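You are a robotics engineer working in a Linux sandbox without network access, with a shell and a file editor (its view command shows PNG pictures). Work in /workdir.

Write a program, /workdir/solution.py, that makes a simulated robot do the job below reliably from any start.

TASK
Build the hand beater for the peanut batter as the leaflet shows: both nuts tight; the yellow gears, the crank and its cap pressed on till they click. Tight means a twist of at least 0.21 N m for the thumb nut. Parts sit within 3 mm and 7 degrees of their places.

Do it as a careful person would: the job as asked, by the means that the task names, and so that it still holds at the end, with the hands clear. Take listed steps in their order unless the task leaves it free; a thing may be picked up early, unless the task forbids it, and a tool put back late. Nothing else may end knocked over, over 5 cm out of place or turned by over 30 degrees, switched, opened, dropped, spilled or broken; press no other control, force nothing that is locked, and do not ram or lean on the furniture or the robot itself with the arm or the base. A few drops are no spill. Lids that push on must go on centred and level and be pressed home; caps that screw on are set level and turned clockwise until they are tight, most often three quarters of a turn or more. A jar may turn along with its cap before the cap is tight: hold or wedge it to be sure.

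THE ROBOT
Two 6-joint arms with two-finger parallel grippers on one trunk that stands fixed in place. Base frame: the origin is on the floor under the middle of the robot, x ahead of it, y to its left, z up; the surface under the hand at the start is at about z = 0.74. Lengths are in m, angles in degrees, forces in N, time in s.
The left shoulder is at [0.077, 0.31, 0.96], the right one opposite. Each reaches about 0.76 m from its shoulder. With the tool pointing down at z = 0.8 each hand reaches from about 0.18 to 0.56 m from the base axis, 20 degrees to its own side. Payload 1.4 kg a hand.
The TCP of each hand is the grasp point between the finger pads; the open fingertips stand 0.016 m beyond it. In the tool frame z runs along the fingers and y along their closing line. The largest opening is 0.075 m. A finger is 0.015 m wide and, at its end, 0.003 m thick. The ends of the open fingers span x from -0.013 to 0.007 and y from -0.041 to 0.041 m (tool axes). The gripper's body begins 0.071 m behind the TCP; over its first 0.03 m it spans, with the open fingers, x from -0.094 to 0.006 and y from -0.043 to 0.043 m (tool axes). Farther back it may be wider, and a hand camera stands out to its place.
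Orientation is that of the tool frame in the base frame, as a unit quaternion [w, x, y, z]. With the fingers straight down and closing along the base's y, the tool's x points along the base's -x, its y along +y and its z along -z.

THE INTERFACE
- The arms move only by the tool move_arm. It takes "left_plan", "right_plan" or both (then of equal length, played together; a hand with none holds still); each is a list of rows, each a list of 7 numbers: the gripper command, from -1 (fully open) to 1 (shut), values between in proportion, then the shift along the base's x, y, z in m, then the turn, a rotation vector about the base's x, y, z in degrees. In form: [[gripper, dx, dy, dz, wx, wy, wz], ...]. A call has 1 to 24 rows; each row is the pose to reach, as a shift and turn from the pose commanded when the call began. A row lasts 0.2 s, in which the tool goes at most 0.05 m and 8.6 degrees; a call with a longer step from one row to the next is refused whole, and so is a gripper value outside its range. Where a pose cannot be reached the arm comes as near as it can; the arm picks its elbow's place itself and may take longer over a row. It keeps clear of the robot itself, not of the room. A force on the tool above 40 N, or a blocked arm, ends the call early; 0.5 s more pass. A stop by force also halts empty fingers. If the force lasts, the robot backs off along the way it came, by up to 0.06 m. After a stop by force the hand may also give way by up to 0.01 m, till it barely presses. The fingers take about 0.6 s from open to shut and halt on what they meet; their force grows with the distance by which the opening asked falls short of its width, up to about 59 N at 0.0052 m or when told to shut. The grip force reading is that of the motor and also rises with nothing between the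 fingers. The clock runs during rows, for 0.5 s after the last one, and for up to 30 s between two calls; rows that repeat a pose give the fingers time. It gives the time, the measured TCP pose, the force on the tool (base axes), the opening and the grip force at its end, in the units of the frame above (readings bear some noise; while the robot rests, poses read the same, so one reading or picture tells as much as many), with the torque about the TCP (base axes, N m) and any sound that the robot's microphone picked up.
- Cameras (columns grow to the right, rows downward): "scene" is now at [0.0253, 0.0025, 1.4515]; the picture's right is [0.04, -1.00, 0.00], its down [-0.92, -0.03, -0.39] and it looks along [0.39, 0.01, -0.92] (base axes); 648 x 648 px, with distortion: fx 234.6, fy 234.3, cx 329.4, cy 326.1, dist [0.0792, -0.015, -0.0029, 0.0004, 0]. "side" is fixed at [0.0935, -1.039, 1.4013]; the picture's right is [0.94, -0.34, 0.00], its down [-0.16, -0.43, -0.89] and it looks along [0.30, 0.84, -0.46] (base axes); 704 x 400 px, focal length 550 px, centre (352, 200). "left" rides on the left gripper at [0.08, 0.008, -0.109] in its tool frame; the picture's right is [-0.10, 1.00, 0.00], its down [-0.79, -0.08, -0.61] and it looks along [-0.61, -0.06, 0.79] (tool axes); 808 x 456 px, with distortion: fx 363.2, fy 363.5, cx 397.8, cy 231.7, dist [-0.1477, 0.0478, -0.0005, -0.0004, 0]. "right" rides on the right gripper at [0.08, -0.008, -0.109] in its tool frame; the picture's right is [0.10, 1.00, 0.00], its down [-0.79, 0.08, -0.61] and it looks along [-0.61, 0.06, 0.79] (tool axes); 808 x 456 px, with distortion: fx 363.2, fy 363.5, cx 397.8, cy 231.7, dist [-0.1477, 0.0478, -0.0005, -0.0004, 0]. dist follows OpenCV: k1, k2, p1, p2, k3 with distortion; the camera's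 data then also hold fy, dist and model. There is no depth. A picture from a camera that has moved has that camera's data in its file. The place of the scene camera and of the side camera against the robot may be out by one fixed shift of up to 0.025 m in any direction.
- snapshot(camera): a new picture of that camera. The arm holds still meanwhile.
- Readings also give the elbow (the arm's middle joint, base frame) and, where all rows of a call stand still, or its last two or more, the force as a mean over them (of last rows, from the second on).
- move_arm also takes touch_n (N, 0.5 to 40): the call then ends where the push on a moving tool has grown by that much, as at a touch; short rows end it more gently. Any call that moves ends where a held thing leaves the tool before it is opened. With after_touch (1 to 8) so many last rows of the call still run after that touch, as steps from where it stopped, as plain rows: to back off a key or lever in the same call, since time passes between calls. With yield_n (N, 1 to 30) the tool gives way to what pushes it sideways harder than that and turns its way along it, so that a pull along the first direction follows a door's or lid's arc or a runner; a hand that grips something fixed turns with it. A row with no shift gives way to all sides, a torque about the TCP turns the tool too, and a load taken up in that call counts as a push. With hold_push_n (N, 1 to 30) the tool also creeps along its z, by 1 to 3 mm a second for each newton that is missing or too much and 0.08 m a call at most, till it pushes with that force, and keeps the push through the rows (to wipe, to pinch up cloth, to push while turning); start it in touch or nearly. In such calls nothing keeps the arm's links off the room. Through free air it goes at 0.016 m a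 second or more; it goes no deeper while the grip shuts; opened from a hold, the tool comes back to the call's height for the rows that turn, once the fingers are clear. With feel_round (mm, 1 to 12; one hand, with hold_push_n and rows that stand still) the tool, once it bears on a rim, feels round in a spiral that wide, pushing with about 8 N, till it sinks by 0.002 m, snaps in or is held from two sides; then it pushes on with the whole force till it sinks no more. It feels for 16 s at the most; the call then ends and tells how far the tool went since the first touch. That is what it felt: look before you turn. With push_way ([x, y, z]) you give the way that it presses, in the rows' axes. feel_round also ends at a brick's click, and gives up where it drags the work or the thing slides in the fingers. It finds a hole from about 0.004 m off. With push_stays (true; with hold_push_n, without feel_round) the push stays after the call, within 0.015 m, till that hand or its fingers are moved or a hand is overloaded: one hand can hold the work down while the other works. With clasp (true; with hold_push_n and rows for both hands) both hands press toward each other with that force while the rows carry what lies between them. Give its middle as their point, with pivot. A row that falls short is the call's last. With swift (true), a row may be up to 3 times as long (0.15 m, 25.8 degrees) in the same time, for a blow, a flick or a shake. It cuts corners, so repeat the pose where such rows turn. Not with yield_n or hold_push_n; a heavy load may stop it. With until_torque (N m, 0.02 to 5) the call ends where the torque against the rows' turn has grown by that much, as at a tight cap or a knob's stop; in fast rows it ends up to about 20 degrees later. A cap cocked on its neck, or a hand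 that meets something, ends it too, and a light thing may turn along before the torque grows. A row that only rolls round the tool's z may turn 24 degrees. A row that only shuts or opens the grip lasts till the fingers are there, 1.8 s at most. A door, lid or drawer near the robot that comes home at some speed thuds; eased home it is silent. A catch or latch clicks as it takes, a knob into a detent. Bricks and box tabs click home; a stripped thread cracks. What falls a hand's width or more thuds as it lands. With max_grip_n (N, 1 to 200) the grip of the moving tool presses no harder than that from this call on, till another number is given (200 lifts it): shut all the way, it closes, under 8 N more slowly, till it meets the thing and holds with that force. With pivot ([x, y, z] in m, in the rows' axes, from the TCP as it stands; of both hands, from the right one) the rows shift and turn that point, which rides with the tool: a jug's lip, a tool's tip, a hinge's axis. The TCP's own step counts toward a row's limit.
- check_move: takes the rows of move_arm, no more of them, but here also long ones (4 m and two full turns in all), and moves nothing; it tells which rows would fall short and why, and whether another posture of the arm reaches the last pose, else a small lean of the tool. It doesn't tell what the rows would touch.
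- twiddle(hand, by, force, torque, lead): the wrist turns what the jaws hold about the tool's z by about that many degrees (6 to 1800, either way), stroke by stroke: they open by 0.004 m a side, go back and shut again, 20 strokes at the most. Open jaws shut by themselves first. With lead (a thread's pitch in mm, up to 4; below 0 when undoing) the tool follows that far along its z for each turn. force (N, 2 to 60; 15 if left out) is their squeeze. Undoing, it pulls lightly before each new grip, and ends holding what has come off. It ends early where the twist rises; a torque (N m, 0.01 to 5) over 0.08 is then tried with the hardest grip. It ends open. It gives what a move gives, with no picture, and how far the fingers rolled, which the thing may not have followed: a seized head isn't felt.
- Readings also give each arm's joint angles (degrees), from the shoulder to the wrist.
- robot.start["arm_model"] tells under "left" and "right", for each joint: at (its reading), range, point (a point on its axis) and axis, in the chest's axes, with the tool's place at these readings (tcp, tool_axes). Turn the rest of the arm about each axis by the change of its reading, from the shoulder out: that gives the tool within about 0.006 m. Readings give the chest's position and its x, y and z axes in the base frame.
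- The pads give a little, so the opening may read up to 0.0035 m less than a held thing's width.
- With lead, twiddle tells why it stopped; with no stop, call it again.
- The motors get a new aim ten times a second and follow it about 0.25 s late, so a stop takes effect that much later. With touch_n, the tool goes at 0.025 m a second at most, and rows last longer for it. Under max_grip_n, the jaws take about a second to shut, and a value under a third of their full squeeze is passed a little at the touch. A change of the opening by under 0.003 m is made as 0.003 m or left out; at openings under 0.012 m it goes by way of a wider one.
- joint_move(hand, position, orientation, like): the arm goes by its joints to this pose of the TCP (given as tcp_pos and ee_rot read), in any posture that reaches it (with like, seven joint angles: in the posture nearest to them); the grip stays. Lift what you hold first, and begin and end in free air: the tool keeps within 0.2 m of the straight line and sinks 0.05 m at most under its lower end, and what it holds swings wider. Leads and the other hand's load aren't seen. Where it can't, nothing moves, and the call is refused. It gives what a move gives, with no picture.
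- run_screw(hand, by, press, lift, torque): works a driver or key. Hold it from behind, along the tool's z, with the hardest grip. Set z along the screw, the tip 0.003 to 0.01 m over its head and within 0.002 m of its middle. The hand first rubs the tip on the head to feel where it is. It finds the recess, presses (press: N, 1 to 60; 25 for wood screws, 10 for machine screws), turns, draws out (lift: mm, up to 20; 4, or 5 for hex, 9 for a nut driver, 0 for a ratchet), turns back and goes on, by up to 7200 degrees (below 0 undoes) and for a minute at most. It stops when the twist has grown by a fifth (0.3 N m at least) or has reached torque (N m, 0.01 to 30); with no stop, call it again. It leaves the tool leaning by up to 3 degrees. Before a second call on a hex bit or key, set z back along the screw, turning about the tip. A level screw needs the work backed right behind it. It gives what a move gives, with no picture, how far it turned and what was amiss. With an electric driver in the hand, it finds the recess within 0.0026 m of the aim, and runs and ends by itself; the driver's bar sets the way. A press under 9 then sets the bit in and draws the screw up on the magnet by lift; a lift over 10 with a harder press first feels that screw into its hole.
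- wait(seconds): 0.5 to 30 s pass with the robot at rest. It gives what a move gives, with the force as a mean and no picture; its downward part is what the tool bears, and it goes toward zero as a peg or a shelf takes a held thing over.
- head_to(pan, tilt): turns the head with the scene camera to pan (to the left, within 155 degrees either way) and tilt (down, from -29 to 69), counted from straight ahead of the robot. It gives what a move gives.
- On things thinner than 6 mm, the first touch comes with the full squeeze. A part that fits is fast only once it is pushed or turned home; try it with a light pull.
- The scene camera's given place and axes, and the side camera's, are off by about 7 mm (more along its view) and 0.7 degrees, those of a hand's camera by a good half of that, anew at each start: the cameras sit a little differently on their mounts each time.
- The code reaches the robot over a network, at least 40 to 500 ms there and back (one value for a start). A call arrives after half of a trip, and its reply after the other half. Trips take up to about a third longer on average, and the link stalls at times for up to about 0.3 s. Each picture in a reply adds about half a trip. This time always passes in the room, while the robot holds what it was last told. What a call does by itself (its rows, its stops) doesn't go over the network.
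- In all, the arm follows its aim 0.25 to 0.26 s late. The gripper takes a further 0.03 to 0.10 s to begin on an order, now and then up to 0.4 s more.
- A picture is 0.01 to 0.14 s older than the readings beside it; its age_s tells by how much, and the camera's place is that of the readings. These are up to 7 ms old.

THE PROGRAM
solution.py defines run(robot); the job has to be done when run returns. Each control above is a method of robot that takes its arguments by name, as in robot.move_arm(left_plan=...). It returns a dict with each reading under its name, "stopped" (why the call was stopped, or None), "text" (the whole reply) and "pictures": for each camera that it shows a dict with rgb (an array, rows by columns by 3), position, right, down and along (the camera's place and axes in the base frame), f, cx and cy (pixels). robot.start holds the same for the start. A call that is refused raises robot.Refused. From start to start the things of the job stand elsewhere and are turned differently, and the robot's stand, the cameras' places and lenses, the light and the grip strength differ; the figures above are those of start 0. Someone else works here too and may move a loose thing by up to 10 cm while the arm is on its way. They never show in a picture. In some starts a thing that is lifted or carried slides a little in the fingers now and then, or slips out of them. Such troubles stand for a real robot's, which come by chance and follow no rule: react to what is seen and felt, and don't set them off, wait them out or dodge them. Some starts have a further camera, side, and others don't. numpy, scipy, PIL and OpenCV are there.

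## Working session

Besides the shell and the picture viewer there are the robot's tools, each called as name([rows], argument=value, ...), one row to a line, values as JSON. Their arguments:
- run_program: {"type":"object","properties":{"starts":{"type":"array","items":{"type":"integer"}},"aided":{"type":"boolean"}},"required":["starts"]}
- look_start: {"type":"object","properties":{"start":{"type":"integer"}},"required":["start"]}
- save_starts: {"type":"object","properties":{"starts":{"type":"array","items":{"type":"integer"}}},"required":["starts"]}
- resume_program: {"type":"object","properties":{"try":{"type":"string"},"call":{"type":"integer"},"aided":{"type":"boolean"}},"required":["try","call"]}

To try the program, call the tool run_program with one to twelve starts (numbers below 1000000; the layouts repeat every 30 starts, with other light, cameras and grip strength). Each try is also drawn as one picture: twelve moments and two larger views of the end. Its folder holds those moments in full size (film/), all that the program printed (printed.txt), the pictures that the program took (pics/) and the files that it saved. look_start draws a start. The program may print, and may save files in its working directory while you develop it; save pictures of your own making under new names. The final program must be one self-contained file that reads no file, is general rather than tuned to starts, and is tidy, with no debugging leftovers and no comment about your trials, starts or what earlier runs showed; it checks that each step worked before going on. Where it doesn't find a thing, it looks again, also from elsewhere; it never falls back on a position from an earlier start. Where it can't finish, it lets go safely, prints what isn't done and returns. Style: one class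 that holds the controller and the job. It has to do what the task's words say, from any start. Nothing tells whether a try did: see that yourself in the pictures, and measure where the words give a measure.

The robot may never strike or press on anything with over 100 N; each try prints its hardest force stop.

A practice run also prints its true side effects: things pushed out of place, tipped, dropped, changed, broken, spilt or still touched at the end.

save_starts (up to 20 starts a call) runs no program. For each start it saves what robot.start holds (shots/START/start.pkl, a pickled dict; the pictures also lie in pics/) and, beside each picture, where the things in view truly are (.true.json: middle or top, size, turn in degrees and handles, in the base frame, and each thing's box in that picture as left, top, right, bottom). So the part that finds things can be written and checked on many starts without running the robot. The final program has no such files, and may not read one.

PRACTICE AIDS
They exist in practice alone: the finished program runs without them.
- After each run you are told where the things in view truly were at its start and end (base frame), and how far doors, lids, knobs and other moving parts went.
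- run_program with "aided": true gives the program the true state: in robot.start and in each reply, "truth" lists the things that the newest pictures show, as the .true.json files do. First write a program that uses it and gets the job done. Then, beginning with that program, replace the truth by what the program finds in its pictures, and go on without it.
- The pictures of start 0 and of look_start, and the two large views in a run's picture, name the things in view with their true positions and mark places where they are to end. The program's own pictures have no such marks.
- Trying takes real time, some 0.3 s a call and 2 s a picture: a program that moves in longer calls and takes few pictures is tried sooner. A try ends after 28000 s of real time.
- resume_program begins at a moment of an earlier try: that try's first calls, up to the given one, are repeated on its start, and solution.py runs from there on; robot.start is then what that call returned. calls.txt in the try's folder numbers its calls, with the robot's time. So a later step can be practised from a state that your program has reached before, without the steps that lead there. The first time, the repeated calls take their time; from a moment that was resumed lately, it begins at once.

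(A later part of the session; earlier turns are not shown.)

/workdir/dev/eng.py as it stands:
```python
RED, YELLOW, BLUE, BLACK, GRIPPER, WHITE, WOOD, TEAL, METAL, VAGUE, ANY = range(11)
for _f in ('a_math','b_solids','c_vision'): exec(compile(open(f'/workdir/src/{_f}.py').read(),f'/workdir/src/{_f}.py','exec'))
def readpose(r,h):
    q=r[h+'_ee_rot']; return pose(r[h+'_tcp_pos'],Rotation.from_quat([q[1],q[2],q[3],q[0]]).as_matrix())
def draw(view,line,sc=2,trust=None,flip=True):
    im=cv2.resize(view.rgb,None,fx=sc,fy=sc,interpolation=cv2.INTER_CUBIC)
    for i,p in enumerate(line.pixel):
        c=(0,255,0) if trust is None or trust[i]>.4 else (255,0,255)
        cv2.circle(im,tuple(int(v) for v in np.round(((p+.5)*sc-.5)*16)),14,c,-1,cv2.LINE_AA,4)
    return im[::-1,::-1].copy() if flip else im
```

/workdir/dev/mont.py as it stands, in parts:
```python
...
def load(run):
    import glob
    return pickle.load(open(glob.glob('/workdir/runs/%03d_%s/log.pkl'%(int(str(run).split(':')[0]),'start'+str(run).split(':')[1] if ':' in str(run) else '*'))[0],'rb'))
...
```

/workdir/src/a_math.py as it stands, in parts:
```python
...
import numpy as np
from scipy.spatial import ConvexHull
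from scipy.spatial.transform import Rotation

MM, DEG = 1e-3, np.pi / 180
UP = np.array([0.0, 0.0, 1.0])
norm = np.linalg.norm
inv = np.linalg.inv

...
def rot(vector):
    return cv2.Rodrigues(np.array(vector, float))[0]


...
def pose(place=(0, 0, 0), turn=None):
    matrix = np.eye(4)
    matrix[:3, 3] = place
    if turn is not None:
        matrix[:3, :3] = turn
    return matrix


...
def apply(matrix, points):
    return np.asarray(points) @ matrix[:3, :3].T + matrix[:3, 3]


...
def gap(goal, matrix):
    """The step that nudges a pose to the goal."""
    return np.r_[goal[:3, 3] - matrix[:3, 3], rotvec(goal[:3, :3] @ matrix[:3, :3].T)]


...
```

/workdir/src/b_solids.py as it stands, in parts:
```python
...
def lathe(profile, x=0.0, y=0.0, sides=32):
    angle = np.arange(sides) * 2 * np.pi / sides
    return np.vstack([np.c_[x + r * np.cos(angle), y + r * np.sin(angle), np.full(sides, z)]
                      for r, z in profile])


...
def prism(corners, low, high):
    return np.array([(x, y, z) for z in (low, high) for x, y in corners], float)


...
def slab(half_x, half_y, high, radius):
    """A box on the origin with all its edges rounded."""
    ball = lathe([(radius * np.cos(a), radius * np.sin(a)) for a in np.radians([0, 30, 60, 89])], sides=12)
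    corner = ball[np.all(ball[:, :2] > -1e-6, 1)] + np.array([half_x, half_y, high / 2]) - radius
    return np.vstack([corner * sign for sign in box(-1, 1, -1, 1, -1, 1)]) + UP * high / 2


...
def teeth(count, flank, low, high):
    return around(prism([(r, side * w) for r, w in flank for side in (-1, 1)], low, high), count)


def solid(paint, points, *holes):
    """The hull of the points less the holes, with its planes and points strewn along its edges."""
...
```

```bash
cd /workdir; cat dev/ba.py dev/scn.py dev/mont.py dev/mo.py; python3 -c "
import pickle
F,p=pickle.load(open('dev/fing.pkl','rb')); print({k:round(v,1) for k,v in F.items()})
d=pickle.load(open('shots/0/start.pkl','rb')); print(d['arm_model']); print(d['text'][:1500])"
```

```text
from eng import *
MOUNT={'left':pose([.0801,.0079,-.109],rot(np.array([-28.41,-31.39,91.77])*DEG)),'right':pose([.0801,-.0079,-.109],rot(np.array([-30.55,-27.74,81.1])*DEG))}
def build(shapes,D,keys):
    S=shapes(D); out={}; G=[]; base=0
    P=[shapes({**D,k:D[k]+0.01}) for k in keys]
    for n,L in S.items():
        out[n]=[]
        for i,sp in enumerate(L):
            s=solid(*sp); out[n].append(s)
            for j,part in enumerate([s]+s.holes):
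                part.base=base; base+=len(part.spots)
                g=np.zeros((len(part.spots),3,len(keys)),np.float32)
                for k in range(len(keys)):
                    dv=(np.asarray(P[k][n][i][1+j],float)-np.asarray(sp[1+j],float))*100*MM
                    if np.abs(dv).max()>0: g[:,:,k]=dv[part.ends[:,0]]*(1-part.share[:,None])+dv[part.ends[:,1]]*part.share[:,None]
                G.append(g)
    return out,np.concatenate(G)
def placed_of(S,poses,bodies): return [(S[n],(poses[k] if k else np.eye(4))@M) for n,k,M,w in bodies]
def ba(shapes,D,keys,poses,prior,views,reach,blurs,dsig=2.,spacing=3):
    S,G=build(shapes,D,keys); pk=list(prior); ix={k:6*i for i,k in enumerate(pk)}; n0=6*len(pk); n=n0+len(keys); obs=[]
    for v,ck,bodies in views:
        pl=placed_of(S,poses,bodies)
        l=outline(v,poses[ck],pl,[i for i,b in enumerate(bodies) if b[3]],spacing)
        if len(l.point)<5: obs.append(None); continue
        find_edges(v,l,reach); cols=[];Js=[]
        for k in set([ck]+[b[1] for b in bodies]):
            if k not in ix: continue
            sg=np.array([b[1]==k for b in bodies],float)[l.owner]-(k==ck)
            if not sg.any(): continue
            Js.append(np.c_[l.slope,np.cross(l.point-poses[k][:3,3],l.slope)]*sg[:,None]); cols+=range(ix[k],ix[k]+6)
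        Js.append(np.einsum('ni,nik->nk',np.einsum('ni,nij->nj',l.slope,np.array([p[1][:3,:3] for p in pl])[l.owner]),G[l.tag])); cols+=range(n0,n)
        obs.append((l,np.hstack(Js),np.array(cols,int)))
    x=np.zeros(n); H0=np.r_[np.concatenate([1/np.square(prior[k][1]) for k in pk]),np.full(len(keys),1/dsig**2)]
    x0=np.r_[np.concatenate([gap(prior[k][0],poses[k]) for k in pk]),np.zeros(len(keys))]
    for bl in blurs:
        H=np.diag(H0); g=H0*x0
        for o in obs:
            if o is None: continue
            l,J,c=o; want,tr=match(l,J@x[c],bl); l.trust=tr; l.res=want-J@x[c]; w=tr/max(bl,1)
            H[np.ix_(c,c)]+=J.T@(J*w[:,None]); g[c]+=J.T@(w*want)
        x=np.linalg.solve(H,g)
    for k in pk: poses[k]=nudged(poses[k],x[ix[k]:ix[k]+6])
    for i,k in enumerate(keys): D[k]+=float(np.clip(x[n0+i],-3,3))
    sd=np.sqrt(np.diag(inv(H)))
    return [o and o[0] for o in obs],{**dict(zip(keys,sd[n0:])),**{k:sd[ix[k]:ix[k]+6] for k in pk}}
import sys; sys.path.insert(0,'dev'); sys.path.insert(0,'.')
from mont import *; from ba import *; from shapes import *; import lay, itertools
np.set_printoptions(precision=2,suppress=True,linewidth=200)
F,fp=pickle.load(open('dev/fing.pkl','rb'))
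src=open('dev/fing.py').read(); exec(src[src.index('def sh('):src.index('poses={}')])
FS=sh(F)
def allsh(D): return {**shapes(D),**FS}
S,_=build(allsh,D,[])
poses={};prior={};views=[];meta=[]
def scene(s,tag):
    T=lay.things(s); B=[]
    if s==0: T.append(dict(name='whisk tray',centre=[.487,.315,0],yaw=-89,foot_top_z=[.74]))
    else: T.append(dict(name='gear tray',centre=[.4525,-.2185,0],yaw=-90,foot_top_z=[.74]))
    for i,t in enumerate(T):
        k=f"{tag}{t['name']}{i}"; P=level([*t['centre'][:2],t['foot_top_z'][0]],t['yaw']*DEG)
        if 'crank' in k: P=P@pose((-.0235,0,0))
        poses[k]=P; prior[k]=(P,np.array([.0005,.0005,1e-4,1e-4,1e-4,(.4 if t['name'] not in('small gear','large gear','thumb nut') else 10)*DEG])); B.append((t['name'],k,np.eye(4),1))
    return B+[('table',None,np.eye(4),0)]
def coarse(v,ck,B):
    for step in(2,1,.5):
        pl=placed_of(S,poses,B[:-3]); C=poses[ck]
        px=np.mgrid[-20:828:6,-20:476:6].reshape(2,-1).T; rays=rays_through(v,C,px); hit=cast(pl,C[:3,3],rays)
        m=hit.paint<=TEAL; X=C[:3,3]+rays[m]*hit.depth[m,None]; p=hit.paint[m]; w=np.where(p<=BLUE,3,1)
        best=[]
        for r in itertools.product(range(-3,4),repeat=3):
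            C2=nudged(C,np.r_[0,0,0,np.array(r)*step*DEG]); u=project(v,C2,X); ok=inside(v,u,0); u=u[ok].astype(int)
            best.append((np.sum(w[ok]*(v.suits[p[ok],u[:,1],u[:,0]]-.5)*(1-v.suits[BLACK,u[:,1],u[:,0]])),r))
        poses[ck]=nudged(C,np.r_[0,0,0,np.array(max(best)[1])*step*DEG])
old=pickle.load(open('dev/scn.pkl','rb'))[0] if os.path.exists('dev/scn.pkl') else {}
for run,s,idx in(('4',0,[2]+list(range(14,55,2))+[60,62,64,66]),('5:0',0,list(range(61,106,2))+list(range(228,273,2))),('5:3',3,list(range(61,106,2))+list(range(228,273,2)))):
    L=load(run); B0=scene(s,run)
    for i in idx:
        n,kw,r=L[i]; h=kw['camera']; v=make_view(r['pictures'][h]); ck=f'c{run}_{i}'; M=fp[f'{h}{s}']
        poses[ck]=v.told@inv(MOUNT[h])@M; prior[ck]=(poses[ck],np.r_[[.01]*3,[4*DEG]*3]); o=.075*(1 if h=='right' else -1)
        B=B0+[('a'+h,ck,inv(M)@pose((0,o/2,0)),0),('b'+h,ck,inv(M)@pose((0,-o/2,0)),0),('body',ck,inv(M),0)]
        if ck not in old: coarse(v,ck,B)
        v.suits=None; views.append((v,ck,B)); meta.append((run,i,h,{k:x for k,x in r.items() if k not in('pictures','truth')},v.told,M))
    del L
poses.update(old)
def it(reach,keys,blurs=None):
    ls,sd=ba(allsh,D,keys,poses,prior,views,reach,blurs or [reach/2,reach/2,reach/3,reach/4,max(1,reach/8),max(.7,reach/10)],spacing=4)
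    print(reach,np.mean([l.trust.mean() for l in ls]),flush=True); return ls,sd
def save(ls,sd):
    pickle.dump((poses,meta,sd,[l.trust.mean() for l in ls]),open('dev/scn.pkl','wb')); json.dump(D,open('dev/dims.json','w'))
    print(np.array([l.trust.mean() for l in ls])); print({k:round(v,1) for k,v in D.items()})
    os.makedirs('v/o',exist_ok=True)
    for (v,ck,B),l in zip(views[:40],ls): cv2.imwrite(f'v/o/{ck}.png',draw(v,l,2,l.trust)[:,:,::-1])
if __name__=='__main__':
    if not old: it(20,[]); it(14,[])
    it(14,[]);it(10,[]);it(6,[])
    for reach in(5,4,3,3,3,3): ls,sd=it(reach,[k for k in D if k not in('px','dk_ptr','wh_ptr','y_root','n_cr','bw_t','c_z0','n_w')])
    save(ls,sd)
import sys,pickle,cv2,numpy as np
def load(run):
    import glob
    return pickle.load(open(glob.glob('/workdir/runs/%03d_%s/log.pkl'%(int(str(run).split(':')[0]),'start'+str(run).split(':')[1] if ':' in str(run) else '*'))[0],'rb'))
def pic(L,i): return list(L[i][2]['pictures'].values())[0]
def mont(ims,cols,out='/workdir/v/m.png'):
    h=max(i.shape[0] for i in ims);w=max(i.shape[1] for i in ims)
    ims=[cv2.copyMakeBorder(i,0,h-i.shape[0],0,w-i.shape[1],cv2.BORDER_CONSTANT) for i in ims]
    while len(ims)%cols: ims.append(ims[0]*0)
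    cv2.imwrite(out,np.vstack([np.hstack(ims[i:i+cols]) for i in range(0,len(ims),cols)])[:,:,::-1])
if __name__=='__main__':
    L=load(sys.argv[1]); cols=int(sys.argv[2]); sc=float(sys.argv[3]); ims=[]
    for a in sys.argv[4:]:
        a=[int(x) for x in a.split(',')]
        im=pic(L,a[0])['rgb'][::-1,::-1]
        if len(a)>1: im=im[a[2]:a[2]+a[4],a[1]:a[1]+a[3]]
        im=cv2.resize(im,None,fx=sc,fy=sc,interpolation=cv2.INTER_CUBIC if sc>1 else cv2.INTER_AREA)
        cv2.putText(im,str(a[0]),(5,20),0,0.7,(255,255,0),2); ims.append(im)
    mont(ims,cols)
import sys; sys.path.insert(0,'/workdir/dev')
from mont import *
mont([cv2.resize(cv2.imread(f)[:,:,::-1],None,fx=float(sys.argv[2]),fy=float(sys.argv[2]),interpolation=cv2.INTER_AREA) for f in sys.argv[3:]],int(sys.argv[1]))
{'zt': 14.8, 'xf': 4.2, 'xb': -7.0, 't0': 3.1, 'zk': -8.7, 'xbk': -25.5, 'tk': 7.0, 'ik': 0.1, 'zm': -35.0, 'xbm': -50.0, 'im': 3.0, 'zs': -50.2, 'ts': 24.2, 'is_': 5.0, 'zb': -63.2, 'xbb': -80.3, 'zp': -70.3, 'py': 13.0, 'pz': -65.0, 'qy': 14.0, 'rz': -80.0, 'rx': -88.0, 'ry': 42.0}
{'left': {'at': [-31.72, 4.28, 0.0, 99.67, 76.0, 90.91, -31.91], 'range': [[-148.0, 173.0], [-88.0, 118.0], [0.0, 0.0], [2.0, 175.0], [-88.0, 88.0], [2.0, 178.0], [-118.0, 118.0]], 'point': [[0.06, 0.3, -0.0409], [0.077, 0.3105, 0.0], [0.077, 0.3105, 0.0], [0.0938, 0.3208, 0.2633], [0.3083, 0.4535, 0.2624], [0.342, 0.4743, 0.1885], [0.3081, 0.454, 0.1531]], 'axis': [[0.0, 0.0, -1.0], [-0.5258, 0.8506, 0.0], [0.0, 0.0, 0.0], [-0.5258, 0.8506, 0.0], [-0.5258, 0.8506, 0.0], [0.8506, 0.5258, 0.0008], [0.0076, -0.0139, 0.9999]], 'slides': [False, False, False, False, False, False, False], 'tcp': [0.2631, 0.456, 0.0225], 'tool_axes': [[-1.0, 0.0032, 0.0077], [0.0033, 0.9999, 0.0139], [-0.0076, 0.0139, -0.9999]]}, 'right':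 {'at': [30.44, 14.82, 0.0, 92.23, 72.68, 89.58, 30.45], 'range': [[-148.0, 173.0], [-88.0, 118.0], [0.0, 0.0], [2.0, 175.0], [-88.0, 88.0], [2.0, 178.0], [-118.0, 118.0]], 'point': [[0.06, -0.3, -0.0409], [0.0772, -0.2898, 0.0], [0.0772, -0.2898, 0.0], [0.1354, -0.2556, 0.2552], [0.3526, -0.1281, 0.2408], [0.3869, -0.1079, 0.167], [0.3529, -0.1276, 0.1315]], 'axis': [[0.0, 0.0, 1.0], [-0.5066, 0.8622, 0.0], [0.0, 0.0, 0.0], [-0.5066, 0.8622, 0.0], [-0.5066, 0.8622, 0.0], [-0.8622, -0.5066, -0.0048], [0.0004, 0.0088, -1.0]], 'slides': [False, False, False, False, False, False, False], 'tcp': [0.309, -0.1264, 0.0005], 'tool_axes': [[-1.0, 0.0003, -0.0004], [0.0002, 1.0, 0.0088], [0.0004, 0.0088, -1.0]]}}
clock: 0.0
left_tcp_pos: [0.263, 0.4559, 0.9826]
left_ee_rot: [-0.004, 0.002, 1.0, 0.007]
left_ft_force: [0.4, -0.1, 0.5]
left_ft_torque: [-0.01, -0.01, 0.0]
left_opening: 0.075
left_finger_force: 0.1
left_joint angles: [-31.7, 4.3, 0.0, 99.7, 76.0, 90.9, -31.9]
left_elbow: [0.094, 0.321, 1.223]
right_tcp_pos: [0.309, -0.1262, 0.9605]
right_ee_rot: [0.0, 0.0, 1.0, 0.004]
right_ft_force: [0.1, -0.4, 0.1]
right_ft_torque: [0.0, 0.02, 0.02]
right_opening: 0.075
right_finger_force: 0.0
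right_joint angles: [30.4, 14.8, 0.0, 92.2, 72.7, 89.6, 30.5]
right_elbow: [0.1349, -0.2559, 1.2149]
chest position: [-0.0001, 0.0002, 0.9598]
chest axes: [[1.0, 0.0, 0.0], [0.0, 1.0, 0.0], [0.0, 0.0, 1.0]]
head pan, tilt: [2.0, 66.9]
```

View /workdir/start0/pics/000_scene.png

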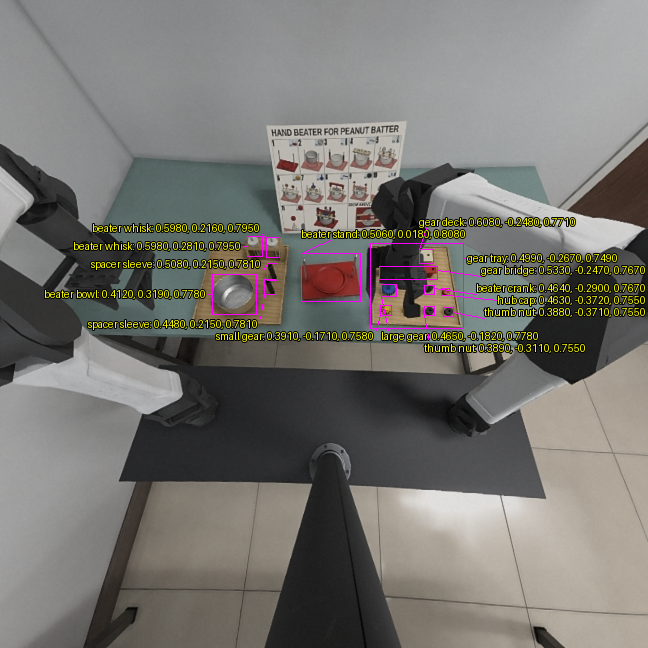

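```bash
cd /workdir; ls v v/o | head -80; python3 - <<'E'
import sys; sys.path.insert(0,'dev')
from mont import *
L=load('4')
for i,(n,kw,r) in enumerate(L[:70]):
    if n=='snapshot':
        h=kw['camera']
        print(i,h,r.get(h+'_tcp_pos'),end='; ')
E
python3 dev/mont.py 4 2 0.9 14 20 36 44
```

```text
v:
a.png
m.png
o
s.png

v/o:
c4_14.png
c4_16.png
c4_18.png
c4_2.png
c4_20.png
c4_22.png
c4_24.png
c4_26.png
c4_28.png
c4_30.png
c4_32.png
c4_34.png
c4_36.png
c4_38.png
c4_40.png
c4_42.png
c4_44.png
c4_46.png
c4_48.png
c4_50.png
c4_52.png
c4_54.png
c4_60.png
c4_62.png
c4_64.png
c4_66.png
c5:0_61.png
c5:0_63.png
c5:0_65.png
c5:0_67.png
c5:0_69.png
c5:0_71.png
c5:0_73.png
c5:0_75.png
c5:0_77.png
c5:0_79.png
c5:0_81.png
c5:0_83.png
c5:0_85.png
c5:0_87.png
2 right [0.3977, -0.1014, 0.9594]; 4 right [0.5809, -0.0266, 0.9995]; 6 right [0.6604, -0.0405, 0.9799]; 8 right [0.6495, 0.0469, 0.9861]; 10 right [0.6415, -0.061, 0.91]; 12 right [0.5517, -0.1983, 0.9504]; 14 right [0.5972, -0.2477, 0.8458]; 16 right [0.5989, -0.2515, 0.8145]; 18 right [0.5318, -0.2488, 0.8273]; 20 right [0.5294, -0.2517, 0.8135]; 22 right [0.5321, -0.2501, 0.8248]; 24 right [0.4791, -0.1798, 0.8417]; 26 right [0.4779, -0.2995, 0.8158]; 28 right [0.4816, -0.2997, 0.8083]; 30 right [0.4011, -0.3303, 0.7948]; 32 right [0.4003, -0.3289, 0.7771]; 34 right [0.3974, -0.2128, 0.7908]; 36 right [0.4005, -0.2085, 0.7914]; 38 right [0.4008, -0.211, 0.8406]; 40 right [0.348, -0.2985, 0.9484]; 42 left [0.3988, 0.2979, 0.9011]; 44 left [0.4828, 0.2226, 0.859]; 46 left [0.4774, 0.2198, 0.8473]; 48 left [0.5878, 0.2505, 0.8708]; 50 left [0.5899, 0.2486, 0.8681]; 52 left [0.5933, 0.2486, 0.8568]; 54 left [0.5502, 0.2019, 0.9441]; 56 left [0.658, 0.1218, 0.9838]; 58 left [0.6419, 0.0982, 0.9215]; 60 left [0.5071, 0.1011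, 0.913]; 62 left [0.5122, 0.0986, 0.9002]; 64 left [0.4486, 0.0819, 0.8596]; 66 left [0.4221, 0.0499, 0.8853]; 
```

```bash
cd /workdir; python3 dev/mont.py 4 2 0.95 2 6 42 60 48 24
```

```text
(no output)
```

View /workdir/v/m.png

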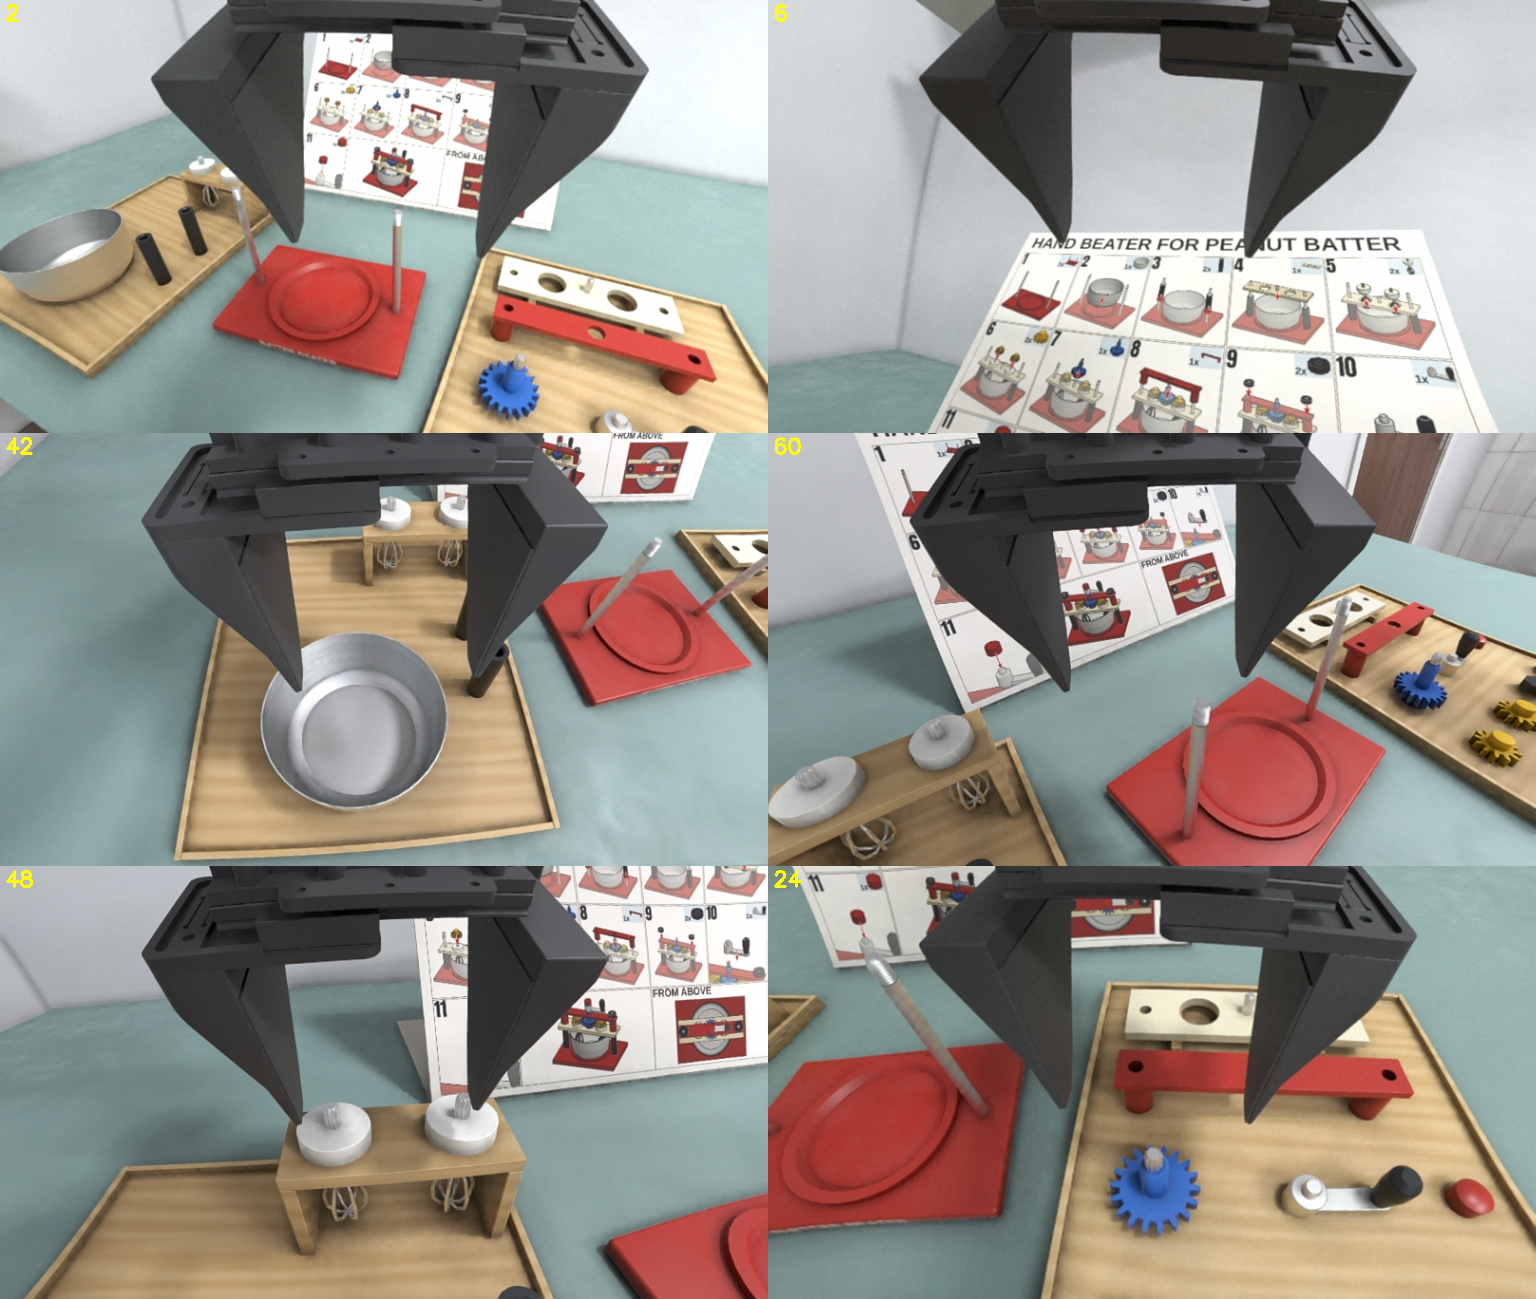

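```bash
cd /workdir; python3 - <<'E'
s=open('src/a_math.py').read()
s=s.replace("from scipy.spatial import ConvexHull\n","from scipy.linalg import block_diag\nfrom scipy.spatial import ConvexHull\n")
s=s.replace("norm = np.linalg.norm\n","RED, YELLOW, BLUE, BLACK, GRIPPER, WHITE, WOOD, TEAL, METAL, VAGUE, ANY = range(11)\nnorm = np.linalg.norm\n")
open('src/a_math.py','w').write(s)
E
cat > src/d_shapes.py <<'E'


# ---------------------------------------------------------------- the shapes of the kit

def kit_shapes():
    """Each kind of thing as solids, with the origin in the middle of its foot."""
    def pin(radius, low, high, x=0.0, tip=1.2):
        return METAL, lathe([(radius, low), (radius, high - tip), (radius - 1.1, high)], x)

    posts = (-80, 80)
    tray = [(WOOD, box(-138, 138, -158, 158, 0, 18), box(-133.3, 133.3, -153.5, 153.5, 8, 18))]
    shapes = {
        "tray": tray,
        "rack": [(WOOD, box(5.6, 124.7, 87.3, 137, 68.6, 76))]
        + [(WOOD, box(x, x + 7.7, 87.3, 137, 8, 68.6)) for x in (5.6, 117)],
        "stand": [(RED, slab(99.8, 69.8, 12.2, 3.7)),
                  (RED, rod(60.3, 12.2, 17.5, sides=64), lathe([(49, 12.2), (54, 17.5)], sides=64))]
        + [pin(4, 12.2, 137, x, 2.5) for x in posts],
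        "bowl": [(METAL, lathe([(44.7, 0), (56.4, 11.9), (60.7, 32.8), (61.8, 60)], sides=64),
                  lathe([(43.7, 1.5), (55.4, 12.4), (59.7, 32.8), (60.8, 60)], sides=64))],
        "sleeve": [(BLACK, rod(8.9, 0, 66), rod(4.5, 0, 66))],
        "deck": [(WHITE, box(-94, 94, -26, 26, 0, 7.8), *[rod(4.5, 0, 7.8, x) for x in posts],
                  rod(15.7, 0, 7.8, -37.5), rod(15.7, 0, 7.8, 37.5)), pin(4, 7.8, 26)],
        "whisk": [(WHITE, rod(18.6, 64.3, 74)), pin(3.9, 74, 86),
                  (VAGUE, lathe([(7, 0), (14, 14), (11, 28), (3, 44)], sides=12)), (VAGUE, rod(3, 44, 64))],
        "yellow gear": [(YELLOW, part) for part in [rod(11.5, 0, 10), rod(7.9, 10, 20)]
                        + teeth(12, [(11, 1.75), (14.3, 1.65), (17.1, 0.65)], 0, 10)],
        "blue gear": [(BLUE, part) for part in [rod(12.5, 0, 10.5), rod(19.2, 10.5, 20.4),
                                                lathe([(6.9, 20.4), (6.9, 48), (5.9, 49)])]
                      + teeth(18, [(18.7, 1.85), (22, 1.65), (24.5, 0.7)], 10.5, 20.4)] + [pin(3.9, 49, 61)],
        "bridge": [(RED, box(-91.7, 91.7, -14, 14, 32.6, 38), rod(7.7, 32.6, 38),
                    *[rod(4.6, 32.6, 38, x) for x in posts])]
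        + [(RED, rod(10.5, 0, 32.6, x), rod(4.6, 0, 32.6, x)) for x in posts],
        "nut": [(BLACK, np.vstack(teeth(8, [(13.6, 1.3)], 4, 14)), rod(3.9, 4, 14)), (METAL, rod(8, 0, 4))],
        "crank": [(METAL, rod(10.3, 0, 17.7)), (METAL, rod(4.3, 17.7, 25.3)),
                  (METAL, prism([(5, -5.8), (5, 5.8), (52.5, 5.8), (52.5, -5.8), (55.5, 2.8), (55.5, -2.8)],
                                0, 5.5)),
                  (BLACK, lathe([(6, 5.5), (8.7, 23), (8.7, 33.7), (5.2, 38)], 48))],
        "cap": [(RED, lathe([(10.3, 0), (10.3, 11.4), (8.3, 12.8), (1, 14)]))]}
    return {kind: [solid(*part) for part in parts] for kind, parts in shapes.items()}


def gripper_shapes(side):
    """The two fingers and the body of a gripper, in the tool's axes. The left one is side 1."""
    def section(z, back, inner, outer):
        return [(x, y, z) for x in (back, 4.2) for y in (inner, outer)]

    knee = section(-8.7, -25.5, 0.1, 7)
    tip = np.array(section(14.8, -7, 0, 3.1) + knee)
    root = np.array(knee + [(-50, 3, -35), (4.2, 24.2, -50.2)] + section(-63.2, -80.3, 5, 24.2))
    shapes = [[(GRIPPER, tip), (GRIPPER, root), (VAGUE, box(-94, -45, -42, 24, -72, -55))],
              [(GRIPPER, tip * [1, -1, 1]), (GRIPPER, root * [1, -1, 1]),
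               (GRIPPER, box(-45, 4.2, -24.2, 35, -70.3, -63.2)), (VAGUE, box(-45, 4, 4, 36, -80, -70)),
               (VAGUE, box(-94, -60, -24, -4, -66, -55))],
              [(VAGUE, box(-94, 6, -43, 43, -100, -77)), (VAGUE, rod(30, -200, -100, -44, sides=12))]]
    return [[solid(paint, points * [1, -side, 1]) for paint, points in parts] for parts in shapes]
E
cat > src/e_arm.py <<'E'


# ---------------------------------------------------------------- an arm's kinematics

JOINTS = [0, 1, 3, 4, 5, 6]


def arm_model(start, name):
    model, chest = start["arm_model"][name], np.array(start["chest position"])
    axes = np.array(model["axis"])[JOINTS]
    u, _, vt = np.linalg.svd(np.array(model["tool_axes"]).T)
    return Rec(at=np.radians(model["at"])[JOINTS], limits=np.radians(model["range"])[JOINTS].T,
               points=np.array(model["point"])[JOINTS] + chest, axes=axes / norm(axes, axis=1)[:, None],
               tool=pose(model["tcp"] + chest, u @ vt))


def forward(arm, joints):
    """The tool's pose, its Jacobian and a point on each joint's axis."""
    link, axes, points = np.eye(4), [], []
    for axis, point, angle in zip(arm.axes, arm.points, joints - arm.at):
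        axes.append(link[:3, :3] @ axis)
        points.append(apply(link, point))
        turn = rot(axis * angle)
        link = link @ pose(point - turn @ point, turn)
    tool, axes, points = link @ arm.tool, np.array(axes), np.array(points)
    return tool, np.c_[np.cross(axes, tool[:3, 3] - points), axes].T, points


def inverse(arm, goal):
    """The joint angles for a pose, and how far they stay from their limits (-1 if out of reach)."""
    joints = np.radians([0, 30, 80, 40, 90, 0])
    weight = np.array([1, 1, 1, 0.2, 0.2, 0.2])
    for _ in range(30):
        tool, jacobian, _ = forward(arm, joints)
        miss, jacobian = gap(goal, tool) * weight, jacobian * weight[:, None]
        if norm(miss) < 1e-4:
            spare = np.minimum(joints - arm.limits[0], arm.limits[1] - joints)
            return joints, min(spare.min(), spare[2] / 3)
        step = np.linalg.solve(jacobian.T @ jacobian + 1e-5 * np.eye(6), jacobian.T @ miss)
        joints = np.clip(joints + step * min(1, 0.5 / np.abs(step).max()), *arm.limits)
    return joints, -1.0


ARM_DOUBT = np.r_[np.array([0.7, 0.7, 0.8, 3.5, 1.8, 1.8]) * DEG, np.array([0.05, 0.07, 0.25, 0.25]) * DEG,
                  [1 * MM] * 3, [0.4 * DEG] * 3, 14 * MM, 4 * MM, 4 * MM, [0.6 * DEG] * 3]
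ARM_ERRORS = np.r_[np.zeros(6), np.array([0.05, 0.07, 0.35, 0.4]) * DEG, np.zeros(12)]
PLAY = np.r_[0.11 * DEG, [0.5 * MM] * 3, [0.13 * DEG] * 3]


def error_basis(arm, joints):
    """How the true tool strays from the read one with each joint's offset and sag, with the seats
    of the tool and the shoulder, and with the play in the first joint and in all the rest."""
    tool, jacobian, points = forward(arm, joints)
    weights = [((points[1] + points[2]) / 2, 11.8), ((points[2] + points[3]) / 2, 9.8), (points[4], 4.4),
               (points[5], 3.9), (apply(tool, [-0.044, 0, -0.09]), 6.9)]
    load = [sum(jacobian[3:, k] @ np.cross(centre - points[k], -UP * weight)
                for centre, weight in weights[k - 1:]) for k in range(1, 5)]
    shoulder = np.eye(6)
    shoulder[:3, 3:] = np.cross(np.eye(3), tool[:3, 3] - points[0]).T
    return np.c_[jacobian, jacobian[:, 1:5] * load, block_diag(tool[:3, :3], tool[:3, :3]), shoulder,
                 jacobian[:, 0], np.eye(6)]
E
cat > dev/t4.py <<'E'
import sys; sys.path.insert(0,'dev')
from mont import *
np.set_printoptions(precision=1,suppress=True,linewidth=200)
L=load('5:0')
cmd=None
for i in range(104,226):
    n,kw,r=L[i]
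    if n!='move_arm' or 'right_plan' not in kw: continue
    p=np.array(r['right_tcp_pos'])*1e3
    if cmd is None: cmd=p.copy();p0=p.copy();q0=np.array(r['right_joint angles'])
    else: cmd+=np.array(kw['right_plan'][-1][1:4])*1e3
    if i>104 and i<150 or i>186: print(i,r['clock'],cmd-p0,p-p0,np.array(r['right_joint angles'])-q0,r['right_ft_force'])
E
python3 dev/t4.py
```

```text
106 147.6 [1. 0. 0.] [-0.2 -0.6 -1.2] [0.  0.1 0.  0.  0.  0.1 0.1] [0.9, -0.3, -0.3]
108 149.1 [2. 0. 0.] [-0.3 -0.1 -1.4] [0.1 0.1 0.  0.  0.  0.  0. ] [-3.1, -3.2, -0.9]
110 150.7 [3. 0. 0.] [ 1.2 -0.2  0.7] [ 0.   0.1  0.  -0.4  0.1  0.  -0.1] [-8.9, -5.7, -2.3]
112 152.2 [4. 0. 0.] [ 3.5 -0.2  2. ] [-0.2  0.3  0.  -0.9  0.1  0.  -0.1] [-2.5, -0.9, 0.2]
114 153.6 [5. 0. 0.] [ 4.2 -0.2  2.9] [-0.2  0.4  0.  -1.3  0.4 -0.1 -0.2] [-4.3, -2.7, 0.1]
116 155.1 [4. 0. 0.] [ 4.1 -0.1  3.3] [-0.2  0.3  0.  -1.2  0.4  0.  -0.1] [-0.2, -0.5, 0.7]
118 156.5 [3. 0. 0.] [3.8 0.  3.1] [-0.2  0.3  0.  -1.2  0.4  0.  -0.1] [0.4, 1.6, 1.3]
120 157.9 [2. 0. 0.] [ 3.8 -0.1  2.9] [-0.2  0.3  0.  -1.2  0.4  0.  -0.1] [0.0, 0.6, 0.7]
122 159.4 [1. 0. 0.] [ 2.2 -0.9  0.7] [-0.1  0.3  0.  -0.7  0.3  0.  -0.1] [1.5, 0.9, -0.1]
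124 160.9 [0. 0. 0.] [ 1.4 -0.9 -0.2] [-0.1  0.3  0.  -0.6  0.3  0.  -0.1] [2.1, 1.7, 0.7]
126 162.4 [-1.  0.  0.] [-1.  -1.6 -1.5] [ 0.   0.1  0.   0.   0.3  0.  -0.1] [2.2, 1.4, 0.2]
128 164.0 [-2.  0.  0.] [-2.  -1.7 -1.5] [ 0.1 -0.1  0.   0.3  0.3  0.  -0.1] [2.4, 1.7, 0.3]
130 165.4 [-3.  0.  0.] [-2.9 -2.1 -1.3] [ 0.  -0.4  0.   0.6  0.2  0.  -0.1] [-4.3, -2.4, -1.1]
132 166.9 [-4.  0.  0.] [-3.5 -2.1 -2. ] [ 0.1 -0.5  0.   1.  -0.1  0.  -0.1] [2.8, 1.7, 1.2]
134 168.3 [-5.  0.  0.] [-4.7 -2.8 -1.7] [ 0.1 -0.8  0.   1.3 -0.1  0.  -0.1] [3.5, 1.8, 1.3]
136 169.8 [-4.  0.  0.] [-3.2 -2.   0.4] [ 0.1 -0.7  0.   0.9  0.   0.  -0.1] [-1.6, -1.8, -0.6]
138 171.3 [-3.  0.  0.] [-1.6 -1.1  2.4] [ 0.1 -0.7  0.   0.5  0.   0.  -0.1] [-3.7, -2.2, -1.4]
140 172.8 [-2.  0.  0.] [-1.6 -1.   2.4] [ 0.1 -0.7  0.   0.5 -0.1  0.  -0.1] [0.4, -0.1, -0.3]
142 174.3 [-1.  0.  0.] [-0.8 -1.7  1.9] [ 0.  -0.6  0.   0.4  0.   0.  -0.1] [-7.0, -4.0, -1.5]
144 175.8 [0. 0. 0.] [ 0.3 -1.1  1.8] [-0.1 -0.3  0.   0.1 -0.1  0.  -0.1] [-2.5, -2.3, -0.9]
146 177.3 [0. 1. 0.] [1.6 0.6 3.3] [ 0.  -0.1  0.  -0.6  0.2  0.  -0.1] [-3.4, -1.6, -0.7]
148 178.7 [0. 2. 0.] [1.5 0.7 3.4] [ 0.  -0.1  0.  -0.6  0.1  0.  -0.1] [0.2, -0.6, -0.3]
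188 208.7 [0. 0. 2.] [ 0.6 -1.7  4.3] [-0.1 -0.5  0.  -0.2  0.3  0.1 -0.2] [-1.5, -1.5, 0.2]
190 210.2 [0. 0. 3.] [ 1.6 -1.3  6.5] [-0.1 -0.4  0.  -0.8  0.7  0.  -0.2] [-3.5, -1.9, -3.6]
192 211.7 [0. 0. 4.] [ 2.2 -1.7  7.8] [-0.2 -0.4  0.  -1.1  1.   0.  -0.2] [-2.4, -1.1, -0.6]
194 213.2 [0. 0. 5.] [ 1.7 -1.3  8. ] [-0.1 -0.4  0.  -1.2  1.1  0.1 -0.2] [-1.7, -2.4, -0.1]
196 214.7 [0. 0. 4.] [ 1.3 -0.9  8.1] [-0.1 -0.4  0.  -1.2  1.1  0.1 -0.2] [0.1, -1.0, 0.1]
198 216.2 [0. 0. 3.] [ 1.2 -0.8  8.3] [-0.1 -0.4  0.  -1.1  1.   0.  -0.2] [3.8, 2.1, 1.8]
200 217.6 [0. 0. 2.] [ 1.4 -1.1  7.6] [-0.1 -0.4  0.  -1.1  1.   0.1 -0.2] [1.2, 0.6, 0.5]
202 219.1 [0. 0. 1.] [ 0.9 -1.1  6.5] [-0.1 -0.4  0.  -0.8  0.9  0.1 -0.1] [1.1, 1.1, 1.3]
204 220.6 [0. 0. 0.] [ 1.3 -1.   5.9] [-0.1 -0.3  0.  -0.8  0.8  0.  -0.2] [-0.2, -0.2, 0.6]
206 222.2 [ 0.  0. -1.] [ 1.4 -0.9  4.5] [-0.1 -0.2  0.  -0.7  0.5  0.  -0.2] [0.8, -0.7, 0.2]
208 223.7 [ 0.  0. -2.] [ 0.8 -0.9  2.2] [-0.1 -0.2  0.  -0.2  0.2  0.1 -0.1] [0.6, 0.6, 1.0]
210 225.2 [ 0.  0. -3.] [ 1.3 -0.2  1.3] [ 0.  -0.1  0.  -0.2 -0.1  0.1 -0.1] [0.2, 0.2, 0.5]
212 226.6 [ 0.  0. -4.] [ 1.2 -0.6  0.7] [ 0.  -0.1  0.  -0.1 -0.2  0.1 -0.1] [0.3, 0.1, 0.8]
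214 228.1 [ 0.  0. -5.] [ 0.6 -0.9 -1.6] [ 0.  -0.1  0.   0.5 -0.6  0.  -0.1] [1.6, 0.4, 1.3]
216 229.6 [ 0.  0. -4.] [ 0.4 -0.7 -1.6] [ 0.  -0.1  0.   0.5 -0.6  0.1 -0.1] [0.6, 0.1, 0.6]
218 231.0 [ 0.  0. -3.] [ 0.8 -1.2 -1.7] [-0.1 -0.1  0.   0.5 -0.6  0.  -0.1] [-1.2, -1.5, 0.2]
220 232.5 [ 0.  0. -2.] [ 0.5 -0.3 -1. ] [ 0.  -0.1  0.   0.3 -0.5  0.1 -0.1] [-2.0, -0.8, -1.5]
222 233.9 [ 0.  0. -1.] [ 0.7 -0.4  0.1] [ 0.  -0.1  0.   0.1 -0.3  0.1 -0.1] [-2.1, -2.9, -2.2]
224 235.4 [0. 0. 0.] [ 1.1 -0.9  0.1] [ 0.  -0.1  0.   0.1 -0.3  0.1 -0.1] [-1.7, -1.6, -1.0]
```

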